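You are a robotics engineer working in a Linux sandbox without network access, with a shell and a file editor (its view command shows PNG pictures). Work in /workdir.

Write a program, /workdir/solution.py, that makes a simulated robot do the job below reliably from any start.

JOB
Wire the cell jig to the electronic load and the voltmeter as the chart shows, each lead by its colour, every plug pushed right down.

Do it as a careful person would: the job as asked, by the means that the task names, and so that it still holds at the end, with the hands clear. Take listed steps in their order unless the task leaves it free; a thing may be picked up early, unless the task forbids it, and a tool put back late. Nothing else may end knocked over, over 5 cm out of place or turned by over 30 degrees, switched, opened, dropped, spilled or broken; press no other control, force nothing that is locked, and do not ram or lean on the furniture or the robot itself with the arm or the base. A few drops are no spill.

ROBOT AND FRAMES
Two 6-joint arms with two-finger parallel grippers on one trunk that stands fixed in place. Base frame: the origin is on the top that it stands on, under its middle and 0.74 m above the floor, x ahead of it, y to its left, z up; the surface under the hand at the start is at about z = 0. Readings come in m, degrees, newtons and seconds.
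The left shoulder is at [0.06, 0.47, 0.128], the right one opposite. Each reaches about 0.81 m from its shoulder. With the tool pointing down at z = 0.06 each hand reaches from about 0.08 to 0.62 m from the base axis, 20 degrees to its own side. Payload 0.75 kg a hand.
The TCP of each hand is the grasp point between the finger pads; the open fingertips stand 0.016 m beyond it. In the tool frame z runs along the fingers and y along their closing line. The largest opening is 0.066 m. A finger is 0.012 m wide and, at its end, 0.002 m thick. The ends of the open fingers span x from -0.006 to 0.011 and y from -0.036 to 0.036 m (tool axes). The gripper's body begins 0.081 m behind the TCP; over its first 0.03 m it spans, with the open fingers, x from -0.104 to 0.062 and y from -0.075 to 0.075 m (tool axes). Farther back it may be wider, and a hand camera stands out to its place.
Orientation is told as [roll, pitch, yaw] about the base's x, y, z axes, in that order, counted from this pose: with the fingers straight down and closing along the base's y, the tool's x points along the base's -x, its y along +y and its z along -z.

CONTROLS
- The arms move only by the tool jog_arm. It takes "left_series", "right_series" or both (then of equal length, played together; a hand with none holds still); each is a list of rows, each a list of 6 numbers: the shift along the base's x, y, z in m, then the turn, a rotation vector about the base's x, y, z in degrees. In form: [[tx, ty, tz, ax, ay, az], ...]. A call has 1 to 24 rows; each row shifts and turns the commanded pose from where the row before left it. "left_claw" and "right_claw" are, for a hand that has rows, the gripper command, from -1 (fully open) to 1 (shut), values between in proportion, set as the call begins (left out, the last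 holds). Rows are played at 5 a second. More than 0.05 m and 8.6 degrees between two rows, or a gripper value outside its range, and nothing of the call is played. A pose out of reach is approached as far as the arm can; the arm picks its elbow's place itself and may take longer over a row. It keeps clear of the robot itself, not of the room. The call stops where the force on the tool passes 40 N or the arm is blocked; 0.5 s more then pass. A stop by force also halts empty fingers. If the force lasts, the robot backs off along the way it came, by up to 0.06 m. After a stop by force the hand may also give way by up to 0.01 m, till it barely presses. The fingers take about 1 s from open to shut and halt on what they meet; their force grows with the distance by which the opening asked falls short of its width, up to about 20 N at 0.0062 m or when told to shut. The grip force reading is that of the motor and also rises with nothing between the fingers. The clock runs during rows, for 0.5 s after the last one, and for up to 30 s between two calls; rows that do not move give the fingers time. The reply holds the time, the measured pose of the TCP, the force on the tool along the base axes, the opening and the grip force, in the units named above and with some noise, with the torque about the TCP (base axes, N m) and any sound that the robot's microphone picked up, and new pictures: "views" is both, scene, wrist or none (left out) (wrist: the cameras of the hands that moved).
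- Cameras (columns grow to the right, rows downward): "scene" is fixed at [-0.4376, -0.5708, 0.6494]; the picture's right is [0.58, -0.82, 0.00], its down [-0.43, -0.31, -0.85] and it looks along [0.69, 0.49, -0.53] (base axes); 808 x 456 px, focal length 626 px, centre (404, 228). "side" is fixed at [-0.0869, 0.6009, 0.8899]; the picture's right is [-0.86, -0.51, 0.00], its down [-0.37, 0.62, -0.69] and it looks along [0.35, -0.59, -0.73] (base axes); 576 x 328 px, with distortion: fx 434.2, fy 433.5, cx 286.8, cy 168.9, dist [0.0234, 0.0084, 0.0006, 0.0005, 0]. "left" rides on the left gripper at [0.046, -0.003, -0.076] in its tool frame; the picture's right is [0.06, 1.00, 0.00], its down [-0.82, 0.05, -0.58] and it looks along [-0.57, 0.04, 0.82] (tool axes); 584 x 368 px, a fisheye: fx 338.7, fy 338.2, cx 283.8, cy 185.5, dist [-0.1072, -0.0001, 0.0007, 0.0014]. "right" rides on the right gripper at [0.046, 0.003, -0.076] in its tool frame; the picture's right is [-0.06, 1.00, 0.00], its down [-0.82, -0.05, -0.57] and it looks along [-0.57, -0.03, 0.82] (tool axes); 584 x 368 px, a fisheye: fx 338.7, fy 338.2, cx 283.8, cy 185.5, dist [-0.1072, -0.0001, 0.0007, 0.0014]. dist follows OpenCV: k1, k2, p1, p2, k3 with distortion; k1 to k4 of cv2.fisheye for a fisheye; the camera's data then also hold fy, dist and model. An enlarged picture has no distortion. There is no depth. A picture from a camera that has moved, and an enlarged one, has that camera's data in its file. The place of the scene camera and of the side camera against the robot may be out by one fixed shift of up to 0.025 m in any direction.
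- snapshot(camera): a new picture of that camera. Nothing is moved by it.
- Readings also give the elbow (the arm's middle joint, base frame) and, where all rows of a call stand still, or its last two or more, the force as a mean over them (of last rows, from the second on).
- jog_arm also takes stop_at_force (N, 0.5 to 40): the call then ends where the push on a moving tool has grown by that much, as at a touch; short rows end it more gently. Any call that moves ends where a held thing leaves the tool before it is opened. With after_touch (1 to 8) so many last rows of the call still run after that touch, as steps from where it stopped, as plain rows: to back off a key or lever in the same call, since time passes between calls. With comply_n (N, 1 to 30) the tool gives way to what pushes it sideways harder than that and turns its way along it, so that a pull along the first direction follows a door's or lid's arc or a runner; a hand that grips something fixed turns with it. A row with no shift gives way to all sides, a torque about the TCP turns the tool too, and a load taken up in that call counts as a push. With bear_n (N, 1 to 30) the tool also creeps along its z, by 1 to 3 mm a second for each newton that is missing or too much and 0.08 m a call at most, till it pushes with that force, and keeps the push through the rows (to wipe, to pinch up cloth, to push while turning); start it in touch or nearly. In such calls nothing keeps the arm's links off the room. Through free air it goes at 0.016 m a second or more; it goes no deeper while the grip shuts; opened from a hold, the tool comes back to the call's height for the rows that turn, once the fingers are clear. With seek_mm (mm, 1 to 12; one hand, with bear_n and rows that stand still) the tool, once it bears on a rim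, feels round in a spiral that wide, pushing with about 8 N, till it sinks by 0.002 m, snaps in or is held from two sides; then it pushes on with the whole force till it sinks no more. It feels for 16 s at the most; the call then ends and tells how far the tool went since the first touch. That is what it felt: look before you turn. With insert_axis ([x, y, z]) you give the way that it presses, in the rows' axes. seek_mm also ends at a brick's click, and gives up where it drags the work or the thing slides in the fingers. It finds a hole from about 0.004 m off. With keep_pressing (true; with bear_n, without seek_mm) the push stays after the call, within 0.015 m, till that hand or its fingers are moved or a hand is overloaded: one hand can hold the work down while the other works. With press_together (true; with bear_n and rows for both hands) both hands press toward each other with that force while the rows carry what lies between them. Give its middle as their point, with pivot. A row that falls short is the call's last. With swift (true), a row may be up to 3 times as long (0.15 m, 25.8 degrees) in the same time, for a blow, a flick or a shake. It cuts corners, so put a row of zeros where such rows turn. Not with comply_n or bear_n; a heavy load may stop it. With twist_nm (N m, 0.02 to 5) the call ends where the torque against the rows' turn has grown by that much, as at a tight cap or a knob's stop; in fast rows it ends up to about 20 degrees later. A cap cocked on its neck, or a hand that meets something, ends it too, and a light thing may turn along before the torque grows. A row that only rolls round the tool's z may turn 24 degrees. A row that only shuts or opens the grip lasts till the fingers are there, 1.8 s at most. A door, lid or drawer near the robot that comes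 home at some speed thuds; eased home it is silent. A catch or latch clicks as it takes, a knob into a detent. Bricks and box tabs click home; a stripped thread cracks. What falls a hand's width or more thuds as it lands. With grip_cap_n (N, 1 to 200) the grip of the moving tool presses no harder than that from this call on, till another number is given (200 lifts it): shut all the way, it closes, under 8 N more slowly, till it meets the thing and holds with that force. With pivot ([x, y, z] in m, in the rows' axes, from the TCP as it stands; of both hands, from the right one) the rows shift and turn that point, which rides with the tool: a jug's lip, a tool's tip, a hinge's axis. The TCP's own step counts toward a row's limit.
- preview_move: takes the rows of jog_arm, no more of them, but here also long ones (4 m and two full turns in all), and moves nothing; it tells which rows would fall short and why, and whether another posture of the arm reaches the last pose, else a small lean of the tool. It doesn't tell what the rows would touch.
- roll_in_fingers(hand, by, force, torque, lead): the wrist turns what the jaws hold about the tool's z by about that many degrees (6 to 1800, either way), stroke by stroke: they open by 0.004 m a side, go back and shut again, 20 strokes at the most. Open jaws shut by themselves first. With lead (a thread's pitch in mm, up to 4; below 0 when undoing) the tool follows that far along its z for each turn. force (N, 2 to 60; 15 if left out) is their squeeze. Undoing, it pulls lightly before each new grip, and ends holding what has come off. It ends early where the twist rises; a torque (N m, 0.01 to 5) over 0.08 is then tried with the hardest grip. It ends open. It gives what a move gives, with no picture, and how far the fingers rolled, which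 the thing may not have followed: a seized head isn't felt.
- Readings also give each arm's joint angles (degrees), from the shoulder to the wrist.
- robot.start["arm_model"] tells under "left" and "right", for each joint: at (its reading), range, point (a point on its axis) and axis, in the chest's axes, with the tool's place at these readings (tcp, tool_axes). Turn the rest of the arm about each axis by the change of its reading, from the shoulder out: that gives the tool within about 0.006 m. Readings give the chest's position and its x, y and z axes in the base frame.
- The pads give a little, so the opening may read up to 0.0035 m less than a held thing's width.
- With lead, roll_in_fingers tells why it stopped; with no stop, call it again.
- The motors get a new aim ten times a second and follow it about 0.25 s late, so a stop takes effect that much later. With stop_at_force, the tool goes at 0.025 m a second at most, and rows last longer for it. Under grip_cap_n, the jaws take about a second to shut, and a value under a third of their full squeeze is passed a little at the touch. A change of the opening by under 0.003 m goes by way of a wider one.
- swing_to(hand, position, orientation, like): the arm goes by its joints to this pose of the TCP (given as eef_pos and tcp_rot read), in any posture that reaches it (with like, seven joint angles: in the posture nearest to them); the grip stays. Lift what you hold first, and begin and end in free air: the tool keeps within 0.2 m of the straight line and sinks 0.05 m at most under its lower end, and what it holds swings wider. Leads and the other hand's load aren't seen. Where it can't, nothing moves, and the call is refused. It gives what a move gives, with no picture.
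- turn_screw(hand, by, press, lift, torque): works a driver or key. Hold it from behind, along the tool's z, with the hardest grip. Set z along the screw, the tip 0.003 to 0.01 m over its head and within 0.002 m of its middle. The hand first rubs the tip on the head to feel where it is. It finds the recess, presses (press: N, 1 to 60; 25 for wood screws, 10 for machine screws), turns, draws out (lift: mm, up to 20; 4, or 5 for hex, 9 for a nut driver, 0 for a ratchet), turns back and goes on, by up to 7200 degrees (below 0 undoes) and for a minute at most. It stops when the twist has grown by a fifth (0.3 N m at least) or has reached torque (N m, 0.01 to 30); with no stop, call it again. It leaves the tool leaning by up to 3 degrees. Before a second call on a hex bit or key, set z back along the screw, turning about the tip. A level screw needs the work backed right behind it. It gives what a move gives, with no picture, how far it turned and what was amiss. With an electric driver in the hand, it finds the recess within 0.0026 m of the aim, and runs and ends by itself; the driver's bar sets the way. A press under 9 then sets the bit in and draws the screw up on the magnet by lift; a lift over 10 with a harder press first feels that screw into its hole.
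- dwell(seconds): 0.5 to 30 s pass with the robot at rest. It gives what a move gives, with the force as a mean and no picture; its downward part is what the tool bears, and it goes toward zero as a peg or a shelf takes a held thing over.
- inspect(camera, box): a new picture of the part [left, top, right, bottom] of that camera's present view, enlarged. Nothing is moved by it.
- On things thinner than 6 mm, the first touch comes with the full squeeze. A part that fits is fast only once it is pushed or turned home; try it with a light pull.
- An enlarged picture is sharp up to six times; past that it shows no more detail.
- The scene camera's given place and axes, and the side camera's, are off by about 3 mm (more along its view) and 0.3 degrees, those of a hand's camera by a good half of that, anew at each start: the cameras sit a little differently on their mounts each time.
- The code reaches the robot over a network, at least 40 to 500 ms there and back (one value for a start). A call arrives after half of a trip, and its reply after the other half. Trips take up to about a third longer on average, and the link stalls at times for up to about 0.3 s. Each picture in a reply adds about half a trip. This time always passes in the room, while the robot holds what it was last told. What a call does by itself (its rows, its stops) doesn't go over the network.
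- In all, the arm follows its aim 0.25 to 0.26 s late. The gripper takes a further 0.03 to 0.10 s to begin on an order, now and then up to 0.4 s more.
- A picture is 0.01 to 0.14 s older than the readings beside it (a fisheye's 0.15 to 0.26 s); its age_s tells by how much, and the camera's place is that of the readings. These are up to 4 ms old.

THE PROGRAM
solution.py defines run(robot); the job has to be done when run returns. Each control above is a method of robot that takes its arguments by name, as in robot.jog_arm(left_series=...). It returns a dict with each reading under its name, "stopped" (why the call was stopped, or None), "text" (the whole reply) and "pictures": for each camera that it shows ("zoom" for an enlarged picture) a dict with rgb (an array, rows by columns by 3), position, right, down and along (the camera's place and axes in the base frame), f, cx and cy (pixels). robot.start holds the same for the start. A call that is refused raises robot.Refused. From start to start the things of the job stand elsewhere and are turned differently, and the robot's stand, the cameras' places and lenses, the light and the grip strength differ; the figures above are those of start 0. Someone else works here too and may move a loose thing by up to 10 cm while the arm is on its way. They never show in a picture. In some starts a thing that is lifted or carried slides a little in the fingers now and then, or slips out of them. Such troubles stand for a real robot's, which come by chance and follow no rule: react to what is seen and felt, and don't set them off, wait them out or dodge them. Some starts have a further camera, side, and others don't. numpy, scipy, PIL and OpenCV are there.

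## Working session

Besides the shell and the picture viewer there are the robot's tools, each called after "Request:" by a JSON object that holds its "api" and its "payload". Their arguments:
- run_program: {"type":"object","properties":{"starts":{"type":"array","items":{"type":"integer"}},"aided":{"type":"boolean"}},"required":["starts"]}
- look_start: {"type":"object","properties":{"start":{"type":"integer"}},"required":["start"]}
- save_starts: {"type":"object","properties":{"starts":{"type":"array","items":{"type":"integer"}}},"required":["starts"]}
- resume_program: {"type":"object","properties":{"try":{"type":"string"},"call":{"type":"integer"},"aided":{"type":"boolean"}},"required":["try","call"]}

Start 0 reads:
t: 0.0
left_eef_pos: [0.3956, 0.4707, 0.2423]
left_tcp_rot: [-0.1, 0.9, 0.0]
left_force: [-0.2, -0.6, -0.3]
left_moment: [-0.02, 0.0, 0.0]
left_width: 0.066
left_grip_force: 0.0
left_joint angles: [-0.1, -3.9, 0.0, 91.9, 0.1, 93.0, -0.2]
left_elbow: [0.0991, 0.47, 0.4309]
right_eef_pos: [0.3549, -0.4499, 0.248]
right_tcp_rot: [-0.3, 0.7, 0.0]
right_force: [-0.4, 0.0, 0.1]
right_moment: [0.03, 0.0, 0.02]
right_width: 0.066
right_grip_force: 0.1
right_joint angles: [4.1, -11.5, 0.0, 98.9, -0.2, 93.4, 4.0]
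right_elbow: [0.058, -0.47, 0.4341]
chest position: [0.0002, 0.0002, 0.1279]
chest axes: [[1.0, 0.0, 0.0], [0.0, 1.0, 0.0], [0.0, 0.0, 1.0]]
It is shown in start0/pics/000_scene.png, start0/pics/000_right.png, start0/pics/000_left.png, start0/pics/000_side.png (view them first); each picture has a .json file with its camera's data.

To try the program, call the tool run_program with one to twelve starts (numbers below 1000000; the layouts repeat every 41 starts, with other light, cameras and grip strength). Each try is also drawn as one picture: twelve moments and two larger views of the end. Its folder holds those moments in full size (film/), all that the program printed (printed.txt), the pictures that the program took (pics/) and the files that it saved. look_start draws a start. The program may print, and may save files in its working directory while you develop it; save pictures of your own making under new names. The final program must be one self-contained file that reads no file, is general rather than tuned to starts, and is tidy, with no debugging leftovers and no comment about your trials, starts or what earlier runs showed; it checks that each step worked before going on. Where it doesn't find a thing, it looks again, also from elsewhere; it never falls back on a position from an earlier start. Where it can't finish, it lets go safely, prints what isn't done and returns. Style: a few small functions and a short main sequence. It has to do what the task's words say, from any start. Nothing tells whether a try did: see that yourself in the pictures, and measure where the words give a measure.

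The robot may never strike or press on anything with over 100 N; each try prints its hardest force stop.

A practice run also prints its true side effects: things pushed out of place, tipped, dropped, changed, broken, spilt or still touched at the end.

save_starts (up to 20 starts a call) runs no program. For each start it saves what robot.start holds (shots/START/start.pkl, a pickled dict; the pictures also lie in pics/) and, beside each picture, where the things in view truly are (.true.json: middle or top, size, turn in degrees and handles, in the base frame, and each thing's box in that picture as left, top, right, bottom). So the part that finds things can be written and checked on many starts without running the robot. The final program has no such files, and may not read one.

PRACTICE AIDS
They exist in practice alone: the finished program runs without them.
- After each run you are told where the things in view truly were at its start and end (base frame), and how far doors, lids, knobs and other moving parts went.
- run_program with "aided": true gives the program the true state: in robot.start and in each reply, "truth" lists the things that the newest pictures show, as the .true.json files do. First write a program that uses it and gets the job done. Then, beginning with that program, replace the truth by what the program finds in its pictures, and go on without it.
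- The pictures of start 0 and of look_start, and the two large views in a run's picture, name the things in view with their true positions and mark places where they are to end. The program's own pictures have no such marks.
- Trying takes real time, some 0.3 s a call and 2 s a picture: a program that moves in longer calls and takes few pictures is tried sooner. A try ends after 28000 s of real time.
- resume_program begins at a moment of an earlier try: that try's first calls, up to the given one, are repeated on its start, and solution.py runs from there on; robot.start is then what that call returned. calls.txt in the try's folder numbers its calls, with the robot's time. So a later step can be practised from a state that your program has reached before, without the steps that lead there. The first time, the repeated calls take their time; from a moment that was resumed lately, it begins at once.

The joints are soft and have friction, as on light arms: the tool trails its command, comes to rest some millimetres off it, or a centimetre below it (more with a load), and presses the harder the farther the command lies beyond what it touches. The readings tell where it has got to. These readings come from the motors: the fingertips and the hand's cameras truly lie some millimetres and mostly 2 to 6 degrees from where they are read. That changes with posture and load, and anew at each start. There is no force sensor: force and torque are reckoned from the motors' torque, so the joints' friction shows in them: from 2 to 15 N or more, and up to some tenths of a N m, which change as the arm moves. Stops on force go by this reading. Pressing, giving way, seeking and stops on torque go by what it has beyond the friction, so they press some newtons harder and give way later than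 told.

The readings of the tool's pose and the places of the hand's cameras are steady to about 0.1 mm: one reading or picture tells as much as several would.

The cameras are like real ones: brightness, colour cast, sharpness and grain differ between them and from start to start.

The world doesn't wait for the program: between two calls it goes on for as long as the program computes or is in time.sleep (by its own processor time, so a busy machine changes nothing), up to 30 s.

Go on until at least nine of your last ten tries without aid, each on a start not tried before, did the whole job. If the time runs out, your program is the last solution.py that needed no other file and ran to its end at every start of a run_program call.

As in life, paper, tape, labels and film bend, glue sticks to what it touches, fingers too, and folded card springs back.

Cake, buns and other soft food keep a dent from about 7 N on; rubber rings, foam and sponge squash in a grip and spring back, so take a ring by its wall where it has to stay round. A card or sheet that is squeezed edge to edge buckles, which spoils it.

```bash
cd /workdir; ls -laR . | head -50; for f in start0/pics/*.json; do echo $f; cat $f; echo; done; nproc; free -g; python3 -V; pip list 2>/dev/null
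```

```text
.:
total 16
drwxr-xr-x  4 agent agent 4096 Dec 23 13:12 .
drwxr-xr-x 22 root  root  4096 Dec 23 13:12 ..
drwxr-xr-x  2 agent agent 4096 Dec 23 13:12 pics
drwxr-xr-x  3 agent agent 4096 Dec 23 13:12 start0

./pics:
total 8
drwxr-xr-x 2 agent agent 4096 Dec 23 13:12 .
drwxr-xr-x 4 agent agent 4096 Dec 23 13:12 ..

./start0:
total 12
drwxr-xr-x 3 agent agent 4096 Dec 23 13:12 .
drwxr-xr-x 4 agent agent 4096 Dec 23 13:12 ..
drwxr-xr-x 2 agent agent 4096 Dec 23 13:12 pics

./start0/pics:
total 1396
drwxr-xr-x 2 agent agent   4096 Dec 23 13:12 .
drwxr-xr-x 3 agent agent   4096 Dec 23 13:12 ..
-rw-r--r-- 1 agent agent    275 Jan  1  1970 000_left.json
-rw-r--r-- 1 agent agent 276489 Jan  1  1970 000_left.png
-rw-r--r-- 1 agent agent    276 Jan  1  1970 000_right.json
-rw-r--r-- 1 agent agent 268618 Jan  1  1970 000_right.png
-rw-r--r-- 1 agent agent    200 Jan  1  1970 000_scene.json
-rw-r--r-- 1 agent agent 538441 Jan  1  1970 000_scene.png
-rw-r--r-- 1 agent agent    277 Jan  1  1970 000_side.json
-rw-r--r-- 1 agent agent 313676 Jan  1  1970 000_side.png
start0/pics/000_left.json
{"position": [0.3508, 0.4671, 0.3189], "right": [-0.0601, 0.9982, -0.0017], "down": [0.825, 0.0507, 0.5628], "along": [0.5619, 0.0324, -0.8265], "f": 338.7, "cx": 283.8, "cy": 185.5, "fy": 338.2, "dist": [-0.1072, -0.0001, 0.0007, 0.0014], "model": "fisheye", "age_s": 0.211}
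start0/pics/000_right.json
{"position": [0.31, -0.4466, 0.3247], "right": [0.0595, 0.9982, -0.0068], "down": [0.8234, -0.0453, 0.5656], "along": [0.5642, -0.0392, -0.8246], "f": 338.7, "cx": 283.8, "cy": 185.5, "fy": 338.2, "dist": [-0.1072, -0.0001, 0.0007, 0.0014], "model": "fisheye", "age_s": 0.235}
start0/pics/000_scene.json
{"position": [-0.4376, -0.5708, 0.6494], "right": [0.5782, -0.8159, 0.0], "down": [-0.4313, -0.3056, -0.8489], "along": [0.6926, 0.4908, -0.5286], "f": 626.4, "cx": 404.0, "cy": 228.0, "age_s": 0.094}
start0/pics/000_side.json
{"position": [-0.0869, 0.6009, 0.8899], "right": [-0.8577, -0.5141, 0.0], "down": [-0.3736, 0.6234, -0.6868], "along": [0.3531, -0.5891, -0.7268], "f": 434.2, "cx": 286.8, "cy": 168.9, "fy": 433.5, "dist": [0.0234, 0.0084, 0.0006, 0.0005, 0], "model": "radial", "age_s": 0.096}
2
               total        used        free      shared  buff/cache   available
Mem:               3           0           3           0           0           3
Swap:              0           0           0
Python 3.13.15
```

View /workdir/start0/pics/000_scene.png

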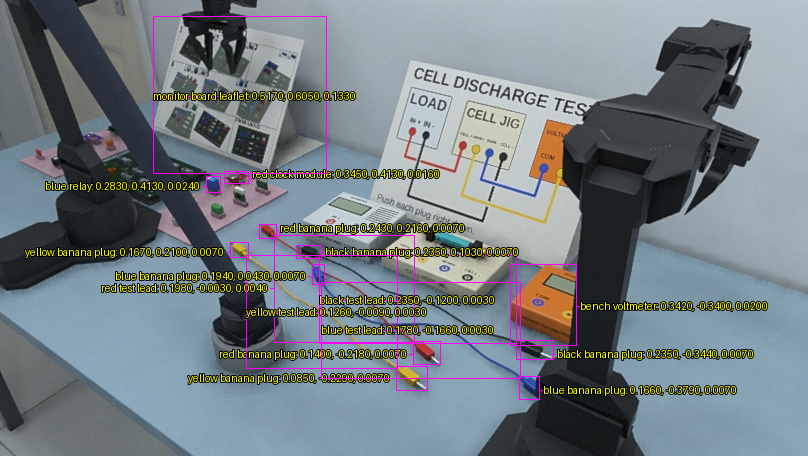

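View /workdir/start0/pics/000_right.png

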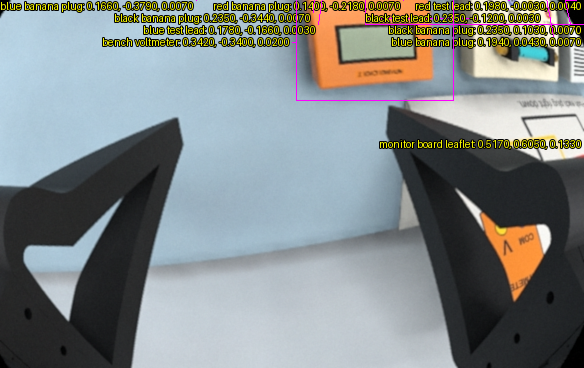

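View /workdir/start0/pics/000_left.png

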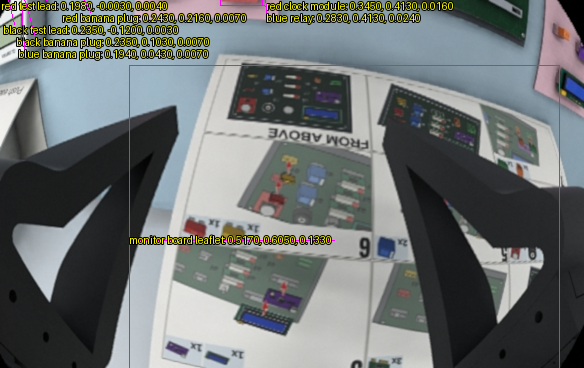

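View /workdir/start0/pics/000_side.png

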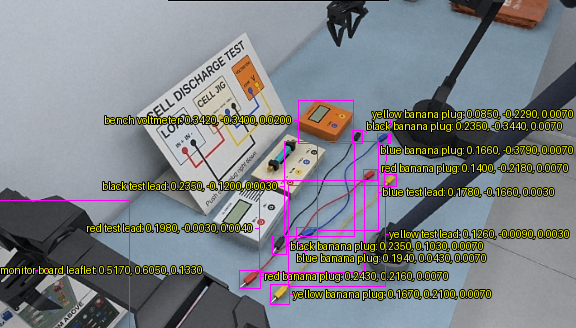

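Request:
{"api": "save_starts", "payload": {"starts": [0,1,2,3,4,5,6,7,8,9,10,11,12,13,14,15,16,17,18,19]}}

```text
shots/0: start.pkl, pics/000_scene.true.json, pics/000_right.true.json, pics/000_left.true.json, pics/000_side.true.json
shots/1: start.pkl, pics/000_scene.true.json, pics/000_right.true.json, pics/000_left.true.json, pics/000_side.true.json
shots/2: start.pkl, pics/000_scene.true.json, pics/000_right.true.json, pics/000_left.true.json, pics/000_side.true.json
shots/3: start.pkl, pics/000_scene.true.json, pics/000_right.true.json, pics/000_left.true.json, pics/000_side.true.json
shots/4: start.pkl, pics/000_scene.true.json, pics/000_right.true.json, pics/000_left.true.json, pics/000_side.true.json
shots/5: start.pkl, pics/000_scene.true.json, pics/000_right.true.json, pics/000_left.true.json, pics/000_side.true.json
shots/6: start.pkl, pics/000_scene.true.json, pics/000_right.true.json, pics/000_left.true.json, pics/000_side.true.json
shots/7: start.pkl, pics/000_scene.true.json, pics/000_right.true.json, pics/000_left.true.json, pics/000_side.true.json
shots/8: start.pkl, pics/000_scene.true.json, pics/000_right.true.json, pics/000_left.true.json, pics/000_side.true.json
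shots/9: start.pkl, pics/000_scene.true.json, pics/000_right.true.json, pics/000_left.true.json, pics/000_side.true.json
shots/10: start.pkl, pics/000_scene.true.json, pics/000_right.true.json, pics/000_left.true.json, pics/000_side.true.json
shots/11: start.pkl, pics/000_scene.true.json, pics/000_right.true.json, pics/000_left.true.json, pics/000_side.true.json
shots/12: start.pkl, pics/000_scene.true.json, pics/000_right.true.json, pics/000_left.true.json, pics/000_side.true.json
shots/13: start.pkl, pics/000_scene.true.json, pics/000_right.true.json, pics/000_left.true.json, pics/000_side.true.json
shots/14: start.pkl, pics/000_scene.true.json, pics/000_right.true.json, pics/000_left.true.json, pics/000_side.true.json
shots/15: start.pkl, pics/000_scene.true.json, pics/000_right.true.json, pics/000_left.true.json, pics/000_side.true.json
shots/16: start.pkl, pics/000_scene.true.json, pics/000_right.true.json, pics/000_left.true.json, pics/000_side.true.json
shots/17: start.pkl, pics/000_scene.true.json, pics/000_right.true.json, pics/000_left.true.json, pics/000_side.true.json
shots/18: start.pkl, pics/000_scene.true.json, pics/000_right.true.json, pics/000_left.true.json, pics/000_side.true.json
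shots/19: start.pkl, pics/000_scene.true.json, pics/000_right.true.json, pics/000_left.true.json, pics/000_side.true.json
```

Request:
{"api": "save_starts", "payload": {"starts": [20,21,22,23,24,25,26,27,28,29,30,31,32,33,34,35,36,37,38,39]}}

```text
shots/20: start.pkl, pics/000_scene.true.json, pics/000_right.true.json, pics/000_left.true.json, pics/000_side.true.json
shots/21: start.pkl, pics/000_scene.true.json, pics/000_right.true.json, pics/000_left.true.json, pics/000_side.true.json
shots/22: start.pkl, pics/000_scene.true.json, pics/000_right.true.json, pics/000_left.true.json, pics/000_side.true.json
shots/23: start.pkl, pics/000_scene.true.json, pics/000_right.true.json, pics/000_left.true.json, pics/000_side.true.json
shots/24: start.pkl, pics/000_scene.true.json, pics/000_right.true.json, pics/000_left.true.json, pics/000_side.true.json
shots/25: start.pkl, pics/000_scene.true.json, pics/000_right.true.json, pics/000_left.true.json, pics/000_side.true.json
shots/26: start.pkl, pics/000_scene.true.json, pics/000_right.true.json, pics/000_left.true.json, pics/000_side.true.json
shots/27: start.pkl, pics/000_scene.true.json, pics/000_right.true.json, pics/000_left.true.json, pics/000_side.true.json
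shots/28: start.pkl, pics/000_scene.true.json, pics/000_right.true.json, pics/000_left.true.json, pics/000_side.true.json
shots/29: start.pkl, pics/000_scene.true.json, pics/000_right.true.json, pics/000_left.true.json, pics/000_side.true.json
shots/30: start.pkl, pics/000_scene.true.json, pics/000_right.true.json, pics/000_left.true.json, pics/000_side.true.json
shots/31: start.pkl, pics/000_scene.true.json, pics/000_right.true.json, pics/000_left.true.json, pics/000_side.true.json
shots/32: start.pkl, pics/000_scene.true.json, pics/000_right.true.json, pics/000_left.true.json, pics/000_side.true.json
shots/33: start.pkl, pics/000_scene.true.json, pics/000_right.true.json, pics/000_left.true.json, pics/000_side.true.json
shots/34: start.pkl, pics/000_scene.true.json, pics/000_right.true.json, pics/000_left.true.json, pics/000_side.true.json
shots/35: start.pkl, pics/000_scene.true.json, pics/000_right.true.json, pics/000_left.true.json, pics/000_side.true.json
shots/36: start.pkl, pics/000_scene.true.json, pics/000_right.true.json, pics/000_left.true.json, pics/000_side.true.json
shots/37: start.pkl, pics/000_scene.true.json, pics/000_right.true.json, pics/000_left.true.json, pics/000_side.true.json
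shots/38: start.pkl, pics/000_scene.true.json, pics/000_right.true.json, pics/000_left.true.json, pics/000_side.true.json
shots/39: start.pkl, pics/000_scene.true.json, pics/000_right.true.json, pics/000_left.true.json, pics/000_side.true.json
```

```bash
cd /workdir; ls -R shots/0; cat shots/0/pics/000_scene.true.json; python3 -c "
import pickle
d=pickle.load(open('shots/0/start.pkl','rb'))
for k,v in d.items():
    if k=='pictures':
        for c,p in v.items(): print(c,{a:(b.shape if a=='rgb' else b) for a,b in p.items()})
    else: print(k,v)
import cv2,scipy,numpy,PIL
print(cv2.__version__,scipy.__version__,numpy.__version__)
"; python3 -c "help('modules')" | tail -80; which gcc g++ cc
```

```text
shots/0:
pics
start.pkl

shots/0/pics:
000_left.json
000_left.png
000_left.true.json
000_right.json
000_right.png
000_right.true.json
000_scene.json
000_scene.png
000_scene.true.json
000_side.json
000_side.png
000_side.true.json
{"time_s": 0.0, "things": [{"name": "red test lead", "centre": [0.198, -0.003, 0.004], "corners": [[0.147, -0.192, 0.007], [0.147, -0.192, 0.007], [0.236, 0.189, 0.007], [0.236, 0.189, 0.007]], "top_z": 0.007, "box": [274, 235, 414, 342]}, {"name": "red banana plug", "centre": [0.243, 0.216, 0.007], "size": [0.014, 0.014, 0.057], "yaw": -69.0, "tilt": 90, "foot_top_z": [0.0, 0.014], "box": [259, 224, 276, 238]}, {"name": "red banana plug", "centre": [0.14, -0.218, 0.007], "size": [0.014, 0.014, 0.057], "yaw": 117.0, "tilt": 90, "foot_top_z": [0.0, 0.014], "box": [413, 341, 440, 364]}, {"name": "black test lead", "centre": [0.235, -0.12, 0.003], "corners": [[0.236, 0.075, 0.007], [0.235, -0.316, 0.007], [0.235, -0.316, 0.007], [0.236, 0.075, 0.007]], "top_z": 0.007, "box": [319, 255, 516, 343]}, {"name": "black banana plug", "centre": [0.235, 0.103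, 0.007], "size": [0.014, 0.014, 0.057], "yaw": -178.0, "tilt": 90, "foot_top_z": [0.0, 0.014], "box": [296, 245, 321, 258]}, {"name": "black banana plug", "centre": [0.235, -0.344, 0.007], "size": [0.014, 0.014, 0.057], "yaw": -119.0, "tilt": 90, "foot_top_z": [0.0, 0.014], "box": [516, 340, 553, 359]}, {"name": "yellow test lead", "centre": [0.126, -0.009, 0.003], "corners": [[0.09, -0.202, 0.007], [0.09, -0.202, 0.007], [0.162, 0.183, 0.007], [0.162, 0.183, 0.007]], "top_z": 0.007, "box": [246, 255, 397, 368]}, {"name": "yellow banana plug", "centre": [0.167, 0.21, 0.007], "size": [0.014, 0.014, 0.057], "yaw": -108.0, "tilt": 90, "foot_top_z": [0.0, 0.014], "box": [230, 242, 248, 257]}, {"name": "yellow banana plug", "centre": [0.085, -0.229, 0.007], "size": [0.014, 0.014, 0.057], "yaw": -109.0, "tilt": 90, "foot_top_z": [0.0, 0.014], "box": [396, 366, 427, 390]}, {"name": "blue test lead", "centre": [0.178, -0.166, 0.003], "corners": [[0.18, 0.019, 0.007], [0.174, -0.353, 0.007], [0.174, -0.353, 0.007], [0.18, 0.019, 0.007]], "top_z": 0.007, "box": [321, 282, 520, 378]}, {"name": "blue banana plug", "centre": [0.194, 0.043, 0.007], "size": [0.014, 0.014, 0.057], "yaw": 154.0, "tilt": 90, "foot_top_z": [0.0, 0.014], "box": [312, 264, 324, 284]}, {"name": "blue banana plug", "centre": [0.166, -0.379, 0.007], "size": [0.014, 0.014, 0.057], "yaw": 152.0, "tilt": 90, "foot_top_z": [0.0, 0.014], "box": [519, 376, 539, 399]}, {"name": "red clock module", "centre": [0.345, 0.413, 0.016], "size": [0.034, 0.038, 0.017], "yaw": 90.0, "tilt": 0, "foot_top_z": [0.008, 0.025], "box": [224, 171, 248, 183]}, {"name": "monitor board leaflet", "centre": [0.517, 0.605, 0.133], "size": [0.42, 0.193, 0.265], "yaw": -90.0, "tilt": 0, "foot_top_z": [0.0, 0.265], "box": [153, 16, 326, 173]},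 {"name": "blue relay", "centre": [0.283, 0.413, 0.024], "size": [0.023, 0.016, 0.033], "yaw": -90.0, "tilt": 0, "foot_top_z": [0.007, 0.04], "box": [206, 176, 220, 192]}, {"name": "bench voltmeter", "centre": [0.342, -0.34, 0.02], "size": [0.12, 0.128, 0.04], "yaw": -90.0, "tilt": 0, "foot_top_z": [0.0, 0.04], "box": [510, 264, 576, 345]}]}stopped None
text t: 0.0
left_eef_pos: [0.3956, 0.4707, 0.2423]
left_tcp_rot: [-0.1, 0.9, 0.0]
left_force: [-0.2, -0.6, -0.3]
left_moment: [-0.02, 0.0, 0.0]
left_width: 0.066
left_grip_force: 0.0
left_joint angles: [-0.1, -3.9, 0.0, 91.9, 0.1, 93.0, -0.2]
left_elbow: [0.0991, 0.47, 0.4309]
right_eef_pos: [0.3549, -0.4499, 0.248]
right_tcp_rot: [-0.3, 0.7, 0.0]
right_force: [-0.4, 0.0, 0.1]
right_moment: [0.03, 0.0, 0.02]
right_width: 0.066
right_grip_force: 0.1
right_joint angles: [4.1, -11.5, 0.0, 98.9, -0.2, 93.4, 4.0]
right_elbow: [0.058, -0.47, 0.4341]
chest position: [0.0002, 0.0002, 0.1279]
chest axes: [[1.0, 0.0, 0.0], [0.0, 1.0, 0.0], [0.0, 0.0, 1.0]]
t 0.0
left_eef_pos [0.3956, 0.4707, 0.2423]
left_tcp_rot [-0.1, 0.9, 0.0]
left_force [-0.2, -0.6, -0.3]
left_moment [-0.02, 0.0, 0.0]
left_width 0.066
left_grip_force 0.0
left_joint angles [-0.1, -3.9, 0.0, 91.9, 0.1, 93.0, -0.2]
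left_elbow [0.0991, 0.47, 0.4309]
right_eef_pos [0.3549, -0.4499, 0.248]
right_tcp_rot [-0.3, 0.7, 0.0]
right_force [-0.4, 0.0, 0.1]
right_moment [0.03, 0.0, 0.02]
right_width 0.066
right_grip_force 0.1
right_joint angles [4.1, -11.5, 0.0, 98.9, -0.2, 93.4, 4.0]
right_elbow [0.058, -0.47, 0.4341]
chest position [0.0002, 0.0002, 0.1279]
chest axes [[1.0, 0.0, 0.0], [0.0, 1.0, 0.0], [0.0, 0.0, 1.0]]
scene {'position': array([-0.4376, -0.5708,  0.6494]), 'right': array([ 0.5782, -0.8159,  0.    ]), 'down': array([-0.4313, -0.3056, -0.8489]), 'along': array([ 0.6926,  0.4908, -0.5286]), 'f': 626.4, 'cx': 404.0, 'cy': 228.0, 'age_s': 0.094, 'rgb': (456, 808, 3)}
right {'position': array([ 0.31  , -0.4466,  0.3247]), 'right': array([ 0.0595,  0.9982, -0.0068]), 'down': array([ 0.8234, -0.0453,  0.5656]), 'along': array([ 0.5642, -0.0392, -0.8246]), 'f': 338.7, 'cx': 283.8, 'cy': 185.5, 'fy': 338.2, 'dist': array([-1.072e-01, -1.000e-04,  7.000e-04,  1.400e-03]), 'model': 'fisheye', 'age_s': 0.235, 'rgb': (368, 584, 3)}
left {'position': array([0.3508, 0.4671, 0.3189]), 'right': array([-0.0601,  0.9982, -0.0017]), 'down': array([0.825 , 0.0507, 0.5628]), 'along': array([ 0.5619,  0.0324, -0.8265]), 'f': 338.7, 'cx': 283.8, 'cy': 185.5, 'fy': 338.2, 'dist': array([-1.072e-01, -1.000e-04,  7.000e-04,  1.400e-03]), 'model': 'fisheye', 'age_s': 0.211, 'rgb': (368, 584, 3)}
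side {'position': array([-0.0869,  0.6009,  0.8899]), 'right': array([-0.8577, -0.5141,  0.    ]), 'down': array([-0.3736,  0.6234, -0.6868]), 'along': array([ 0.3531, -0.5891, -0.7268]), 'f': 434.2, 'cx': 286.8, 'cy': 168.9, 'fy': 433.5, 'dist': array([0.0234, 0.0084, 0.0006, 0.0005, 0.    ]), 'model': 'radial', 'age_s': 0.096, 'rgb': (328, 576, 3)}
arm_model {'left': {'at': [-0.14, -3.89, 0.0, 91.86, 0.05, 92.96, -0.17], 'range': [[-175.0, 175.0], [-104.0, 70.0], [0.0, 0.0], [2.0, 178.0], [-175.0, 175.0], [-105.0, 126.0], [-175.0, 175.0]], 'point': [[0.06, 0.47, -0.048], [0.06, 0.47, 0.0], [0.06, 0.47, 0.0], [0.0991, 0.4701, 0.3034], [0.2989, 0.4706, 0.3105], [0.3989, 0.4708, 0.314], [0.3972, 0.4707, 0.2093]], 'axis': [[0.0, 0.0, -1.0], [-0.0024, 1.0, 0.0], [0.0, 0.0, 0.0], [-0.0024, 1.0, 0.0], [-0.9994, -0.0024, -0.0354], [-0.0024, 1.0, -0.0009], [0.0162, 0.001, 0.9999]], 'slides': [False, False, False, False, False, False, False], 'tcp': [0.3957, 0.4706, 0.1143], 'tool_axes': [[-0.9999, -0.0002, 0.0154], [-0.0003, 1.0, -0.001], [-0.0154, -0.001, -0.9999]]}, 'right': {'at': [4.07, -11.51, 0.0, 98.91, -0.2, 93.39, 4.01], 'range': [[-175.0, 175.0], [-104.0, 70.0], [0.0, 0.0], [2.0, 178.0], [-175.0, 175.0], [-105.0, 126.0], [-175.0, 175.0]], 'point': [[0.06, -0.47, -0.048], [0.06, -0.47, 0.0], [0.06, -0.47, 0.0], [0.0585, -0.4701, 0.3059], [0.2578, -0.4559, 0.315], [0.3574, -0.4489, 0.3195], [0.356, -0.4493, 0.2148]], 'axis': [[0.0, 0.0, 1.0], [-0.0709, 0.9975, 0.0], [0.0, 0.0, 0.0], [-0.0709, 0.9975, 0.0], [0.9965, 0.0709, 0.0454], [-0.0708, 0.9975, -0.0036], [-0.0135, -0.0045, -0.9999]], 'slides': [False, False, False, False, False, False, False], 'tcp': [0.3548, -0.4498, 0.1198], 'tool_axes': [[-0.9999, 0.0, 0.0127], [-0.0001, 1.0, -0.0045], [-0.0127, -0.0045, -0.9999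]]}}
4.12.0 1.16.1 2.3.5
__future__          _string             fileinput           resource
__hello__           _strptime           fnmatch             rlcompleter
__phello__          _struct             fractions           robot_link
_abc                _suggestions        fsspec              runpy
_aix_support        _symtable           ftplib              sched
_android_support    _sysconfig          functools           scipy
_apple_support      _sysconfigdata__linux_x86_64-linux-gnu gc                  secrets
_ast                _testbuffer         genericpath         select
_asyncio            _testcapi           getopt              selectors
_bisect             _testclinic         getpass             shelve
_blake2             _testclinic_limited gettext             shlex
_bz2                _testexternalinspection glfw                shutil
_codecs             _testimportmultiple glob                signal
_codecs_cn          _testinternalcapi   graphlib            site
_codecs_hk          _testlimitedcapi    grp                 smtplib
_codecs_iso2022     _testmultiphase     gzip                socket
_codecs_jp          _testsinglephase    hashlib             socketserver
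_codecs_kr          _thread             heapq               sqlite3
_codecs_tw          _threading_local    hmac                sre_compile
_collections        _tokenize           html                sre_constants
_collections_abc    _tracemalloc        http                sre_parse
_colorize           _typing             idlelib             ssl
_compat_pickle      _uuid               imaplib             stat
_compression        _warnings           importlib           statistics
_contextvars        _weakref            importlib_resources string
_csv                _weakrefset         inspect             stringprep
_ctypes             _xxtestfuzz         io                  struct
_ctypes_test        _zoneinfo           ipaddress           subprocess
_curses             abc                 itertools           symtable
_curses_panel       absl                json                sys
_datetime           antigravity         keyword             sysconfig
_dbm                argparse            linecache           syslog
_decimal            array               locale              tabnanny
_elementtree        ast                 logging             tarfile
_functools          asyncio             lzma                tempfile
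_gdbm               atexit              mailbox             termios
_hashlib            base64              marshal             test
_heapq              bdb                 math                textwrap
_imp                binascii            mimetypes           this
_interpchannels     bisect              mmap                threading
_interpqueues       builtins            modulefinder        time
_interpreters       bz2                 mujoco              timeit
_io                 cProfile            multiprocessing     tkinter
_ios_support        calendar            netrc               token
_json               cmath               ntpath              tokenize
_locale             cmd                 nturl2path          tomllib
_lsprof             code                numbers             trace
_lzma               codecs              numpy               traceback
_markupbase         codeop              opcode              tracemalloc
_md5                collections         operator            tty
_multibytecodec     colorsys            optparse            turtle
_multiprocessing    compileall          os                  turtledemo
_opcode             concurrent          pathlib             types
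_opcode_metadata    configparser        pdb                 typing
_operator           contextlib          pickle              typing_extensions
_osx_support        contextvars         pickletools         unicodedata
_pickle             copy                pkgutil             unittest
_posixshmem         copyreg             platform            urllib
_posixsubprocess    csv                 plistlib            uuid
_py_abc             ctypes              poplib              venv
_pydatetime         curses              posix               warnings
_pydecimal          cv2                 posixpath           wave
_pyio               dataclasses         pprint              weakref
_pylong             datetime            profile             webbrowser
_pyrepl             dbm                 pstats              wsgiref
_queue              decimal             pty                 xml
_random             difflib             pwd                 xmlrpc
_sha1               dis                 py_compile          xxlimited
_sha2               doctest             pyclbr              xxlimited_35
_sha3               email               pydoc               xxsubtype
_signal             encodings           pydoc_data          zipapp
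_sitebuiltins       ensurepip           pyexpat             zipfile
_socket             enum                queue               zipimport
_sqlite3            errno               quopri              zipp
_sre                etils               random              zlib
_ssl                faulthandler        re                  zoneinfo

Enter any module name to get more help.  Or, type "modules spam" to search
for modules whose name or summary contain the string "spam".
which: no gcc in (/usr/local/sbin:/usr/local/bin:/usr/sbin:/usr/bin:/sbin:/bin)
which: no g++ in (/usr/local/sbin:/usr/local/bin:/usr/sbin:/usr/bin:/sbin:/bin)
which: no cc in (/usr/local/sbin:/usr/local/bin:/usr/sbin:/usr/bin:/sbin:/bin)
```

```bash
cd /workdir; mkdir -p dev/v; cat > dev/mont.py <<'E'
import cv2,numpy as np,sys
def mont(ims,cols,out,labels=None,scale=1.0):
    ims=[cv2.imread(i) if isinstance(i,str) else i.copy() for i in ims]
    ims=[cv2.resize(i,None,fx=scale,fy=scale,interpolation=cv2.INTER_AREA if scale<1 else cv2.INTER_CUBIC) if scale!=1 else i for i in ims]
    h=max(i.shape[0] for i in ims);w=max(i.shape[1] for i in ims)
    rows=(len(ims)+cols-1)//cols
    M=np.zeros((rows*h,cols*w,3),np.uint8)
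    for k,i in enumerate(ims):
        if i.ndim==2: i=cv2.cvtColor(i,cv2.COLOR_GRAY2BGR)
        i=np.ascontiguousarray(i)
        if labels: cv2.putText(i,str(labels[k]),(4,16),0,0.55,(255,0,255),2)
        M[k//cols*h:k//cols*h+i.shape[0],k%cols*w:k%cols*w+i.shape[1]]=i
    cv2.imwrite(out,M)
E
cd dev; python3 -c "
from mont import *
for a in range(0,12,6):
    mont([f'../shots/{i}/pics/000_scene.png' for i in range(a,a+6)],2,f'v/s{a}.png',list(range(a,a+6)))
"
cd ..; python3 -c "
import pickle,json,numpy as np
for s in range(40):
    d=pickle.load(open(f'shots/{s}/start.pkl','rb'))
    P=d['pictures']
    print(s,P['scene']['position'],P['scene']['f'],P['scene']['rgb'].shape,P.get('side',{}).get('position'),P['left']['f'],P['left']['rgb'].shape,d['chest position'],d['arm_model']['left']['point'][0])
"
```

```text
0 [-0.4376 -0.5708  0.6494] 626.4 (456, 808, 3) [-0.0869  0.6009  0.8899] 338.7 (368, 584, 3) [0.0002, 0.0002, 0.1279] [0.06, 0.47, -0.048]
1 [ 0.5647 -0.6065  0.6939] 578.6 (456, 808, 3) [0.015  0.0569 0.9467] 338.7 (368, 584, 3) [-0.0001, 0.0002, 0.128] [0.06, 0.47, -0.048]
2 [-0.1782  0.5679  0.8238] 626.4 (456, 808, 3) [0.5562 0.5756 0.8229] 338.7 (368, 584, 3) [0.0001, 0.0, 0.1281] [0.06, 0.47, -0.048]
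3 [-0.3059  0.5057  0.5888] 561.7 (456, 808, 3) [-0.2842 -0.4763  0.5887] 338.7 (368, 584, 3) [-0.0001, 0.0001, 0.128] [0.06, 0.47, -0.048]
4 [0.513  0.4459 0.6865] 569.8 (456, 808, 3) [-0.2218 -0.567   0.6879] 338.7 (368, 584, 3) [-0.0001, -0.0, 0.1279] [0.06, 0.47, -0.048]
5 [-0.2529 -0.3464  0.8227] 617.4 (456, 808, 3) [-0.3187  0.5157  0.7307] 338.7 (368, 584, 3) [0.0, 0.0001, 0.1278] [0.06, 0.47, -0.048]
6 [0.0216 0.0987 0.9892] 539.1 (456, 808, 3) [-0.2458 -0.4212  0.6583] 338.7 (368, 584, 3) [-0.0001, -0.0, 0.128] [0.06, 0.47, -0.048]
7 [-0.2809 -0.5369  0.7009] 625.7 (456, 808, 3) [ 0.4393 -0.7068  0.5985] 338.7 (368, 584, 3) [-0.0, -0.0001, 0.128] [0.06, 0.47, -0.048]
8 [ 0.5242 -0.5082  0.7147] 580.3 (456, 808, 3) [-0.3126 -0.5652  0.4543] 338.7 (368, 584, 3) [-0.0001, 0.0, 0.1281] [0.06, 0.47, -0.048]
9 [-0.2427  0.592   0.6426] 582.0 (456, 808, 3) [-0.1236 -0.389   0.7626] 338.7 (368, 584, 3) [0.0001, -0.0001, 0.1279] [0.06, 0.47, -0.048]
10 [ 0.5912 -0.6873  0.5993] 595.8 (456, 808, 3) [-0.0366 -1.0394  0.7763] 338.7 (368, 584, 3) [-0.0001, -0.0, 0.128] [0.06, 0.47, -0.048]
11 [-0.1099  0.4802  0.8821] 626.4 (456, 808, 3) [-0.4008  0.8621  1.4582] 338.7 (368, 584, 3) [0.0001, -0.0001, 0.1278] [0.06, 0.47, -0.048]
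12 [0.3157 0.0915 1.0971] 626.4 (456, 808, 3) [-0.2369  0.5501  0.8078] 338.7 (368, 584, 3) [0.0001, -0.0, 0.1279] [0.06, 0.47, -0.048]
13 [ 0.4685 -0.5225  0.6798] 604.9 (456, 808, 3) [0.0967 0.0732 0.9872] 338.7 (368, 584, 3) [-0.0, 0.0, 0.1281] [0.06, 0.47, -0.048]
14 [-0.1928 -0.3457  0.7211] 515.1 (456, 808, 3) [0.2827 0.7052 0.7207] 338.7 (368, 584, 3) [0.0002, 0.0002, 0.1279] [0.06, 0.47, -0.048]
15 [-0.3159  0.4456  0.8209] 572.7 (456, 808, 3) [-0.3633 -0.5224  0.7865] 338.7 (368, 584, 3) [-0.0001, 0.0001, 0.1278] [0.06, 0.47, -0.048]
16 [ 0.5906 -0.4831  0.7429] 619.5 (456, 808, 3) [ 0.0366 -0.1317  0.9468] 338.7 (368, 584, 3) [0.0001, -0.0002, 0.128] [0.06, 0.47, -0.048]
17 [-0.1856  0.3467  0.6457] 551.2 (456, 808, 3) [ 0.0737 -0.2166  0.9298] 338.7 (368, 584, 3) [-0.0001, -0.0001, 0.1277] [0.06, 0.47, -0.048]
18 [-0.3149  0.4146  0.5574] 576.1 (456, 808, 3) [-0.2812 -0.5704  0.5576] 338.7 (368, 584, 3) [0.0, -0.0001, 0.1282] [0.06, 0.47, -0.048]
19 [-0.0744 -0.4492  0.8294] 537.2 (456, 808, 3) [-0.0301  0.3027  0.8292] 338.7 (368, 584, 3) [0.0001, 0.0, 0.1279] [0.06, 0.47, -0.048]
20 [-0.299   0.5191  0.6125] 571.4 (456, 808, 3) [ 0.1861 -0.7176  0.61  ] 338.7 (368, 584, 3) [0.0001, -0.0, 0.1279] [0.06, 0.47, -0.048]
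21 [-0.0904 -0.4292  0.8231] 626.4 (456, 808, 3) [-0.1721  0.3197  0.7408] 338.7 (368, 584, 3) [-0.0, 0.0, 0.1279] [0.06, 0.47, -0.048]
22 [-0.207   0.3804  0.7311] 626.4 (456, 808, 3) [-0.2157 -0.4404  0.7318] 338.7 (368, 584, 3) [-0.0, 0.0, 0.1281] [0.06, 0.47, -0.048]
23 [ 0.4119 -0.7099  0.7037] 557.3 (456, 808, 3) [0.1261 0.0998 0.9663] 338.7 (368, 584, 3) [-0.0, -0.0, 0.1281] [0.06, 0.47, -0.048]
24 [ 0.5936 -0.5142  0.6246] 626.1 (456, 808, 3) [0.1355 0.6871 0.6252] 338.7 (368, 584, 3) [-0.0002, -0.0002, 0.1279] [0.06, 0.47, -0.048]
25 [-0.0111  0.1951  0.9504] 557.9 (456, 808, 3) [-0.2096 -0.5705  0.4673] 338.7 (368, 584, 3) [0.0, 0.0, 0.128] [0.06, 0.47, -0.048]
26 [ 0.3976 -0.6933  0.613 ] 571.6 (456, 808, 3) [-0.041   0.1008  0.9117] 338.7 (368, 584, 3) [-0.0001, -0.0001, 0.1278] [0.06, 0.47, -0.048]
27 [-0.0841  0.2716  1.0674] 626.4 (456, 808, 3) [-0.2499  0.7458  0.6396] 338.7 (368, 584, 3) [-0.0002, 0.0, 0.128] [0.06, 0.47, -0.048]
28 [-0.2318  0.4156  0.5986] 626.4 (456, 808, 3) [-0.2286 -0.5349  0.599 ] 338.7 (368, 584, 3) [-0.0001, -0.0, 0.1279] [0.06, 0.47, -0.048]
29 [-0.2296  0.491   0.685 ] 576.5 (456, 808, 3) [-0.0054 -0.3992  0.8436] 338.7 (368, 584, 3) [-0.0002, -0.0, 0.1279] [0.06, 0.47, -0.048]
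30 [-0.2208 -0.6023  0.5732] 575.5 (456, 808, 3) [0.3688 0.6661 0.572 ] 338.7 (368, 584, 3) [0.0, 0.0001, 0.1281] [0.06, 0.47, -0.048]
31 [ 0.5188 -0.6444  0.6361] 626.4 (456, 808, 3) [-0.017  -0.2531  0.9323] 338.7 (368, 584, 3) [-0.0, 0.0, 0.1281] [0.06, 0.47, -0.048]
32 [-0.2821  0.6244  0.6202] 625.1 (456, 808, 3) [-0.1316 -0.424   0.7422] 338.7 (368, 584, 3) [-0.0001, 0.0001, 0.1279] [0.06, 0.47, -0.048]
33 [-0.1758 -0.5338  0.6804] 536.8 (456, 808, 3) [-0.3396  0.5093  0.4431] 338.7 (368, 584, 3) [0.0002, 0.0, 0.128] [0.06, 0.47, -0.048]
34 [0.5649 0.5327 0.7122] 567.6 (456, 808, 3) [0.0092 0.1143 0.9812] 338.7 (368, 584, 3) [-0.0001, -0.0, 0.1279] [0.06, 0.47, -0.048]
35 [-0.1302  0.5136  0.7627] 601.3 (456, 808, 3) [-0.1138 -0.0486  0.9321] 338.7 (368, 584, 3) [0.0, 0.0001, 0.128] [0.06, 0.47, -0.048]
36 [-0.174  -0.0537  1.0619] 626.4 (456, 808, 3) [-0.3959 -0.6152  0.6705] 338.7 (368, 584, 3) [0.0001, 0.0003, 0.1281] [0.06, 0.47, -0.048]
37 [-0.2043 -0.5862  0.6068] 574.3 (456, 808, 3) [0.2338 0.7321 0.6047] 338.7 (368, 584, 3) [-0.0, 0.0002, 0.128] [0.06, 0.47, -0.048]
38 [ 0.4908 -0.686   0.6652] 606.0 (456, 808, 3) [-0.0015 -0.2668  0.9423] 338.7 (368, 584, 3) [0.0002, 0.0, 0.1279] [0.06, 0.47, -0.048]
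39 [ 0.5844 -0.6059  0.6603] 626.4 (456, 808, 3) [-0.006  -0.2238  0.9398] 338.7 (368, 584, 3) [0.0, 0.0, 0.128] [0.06, 0.47, -0.048]
```

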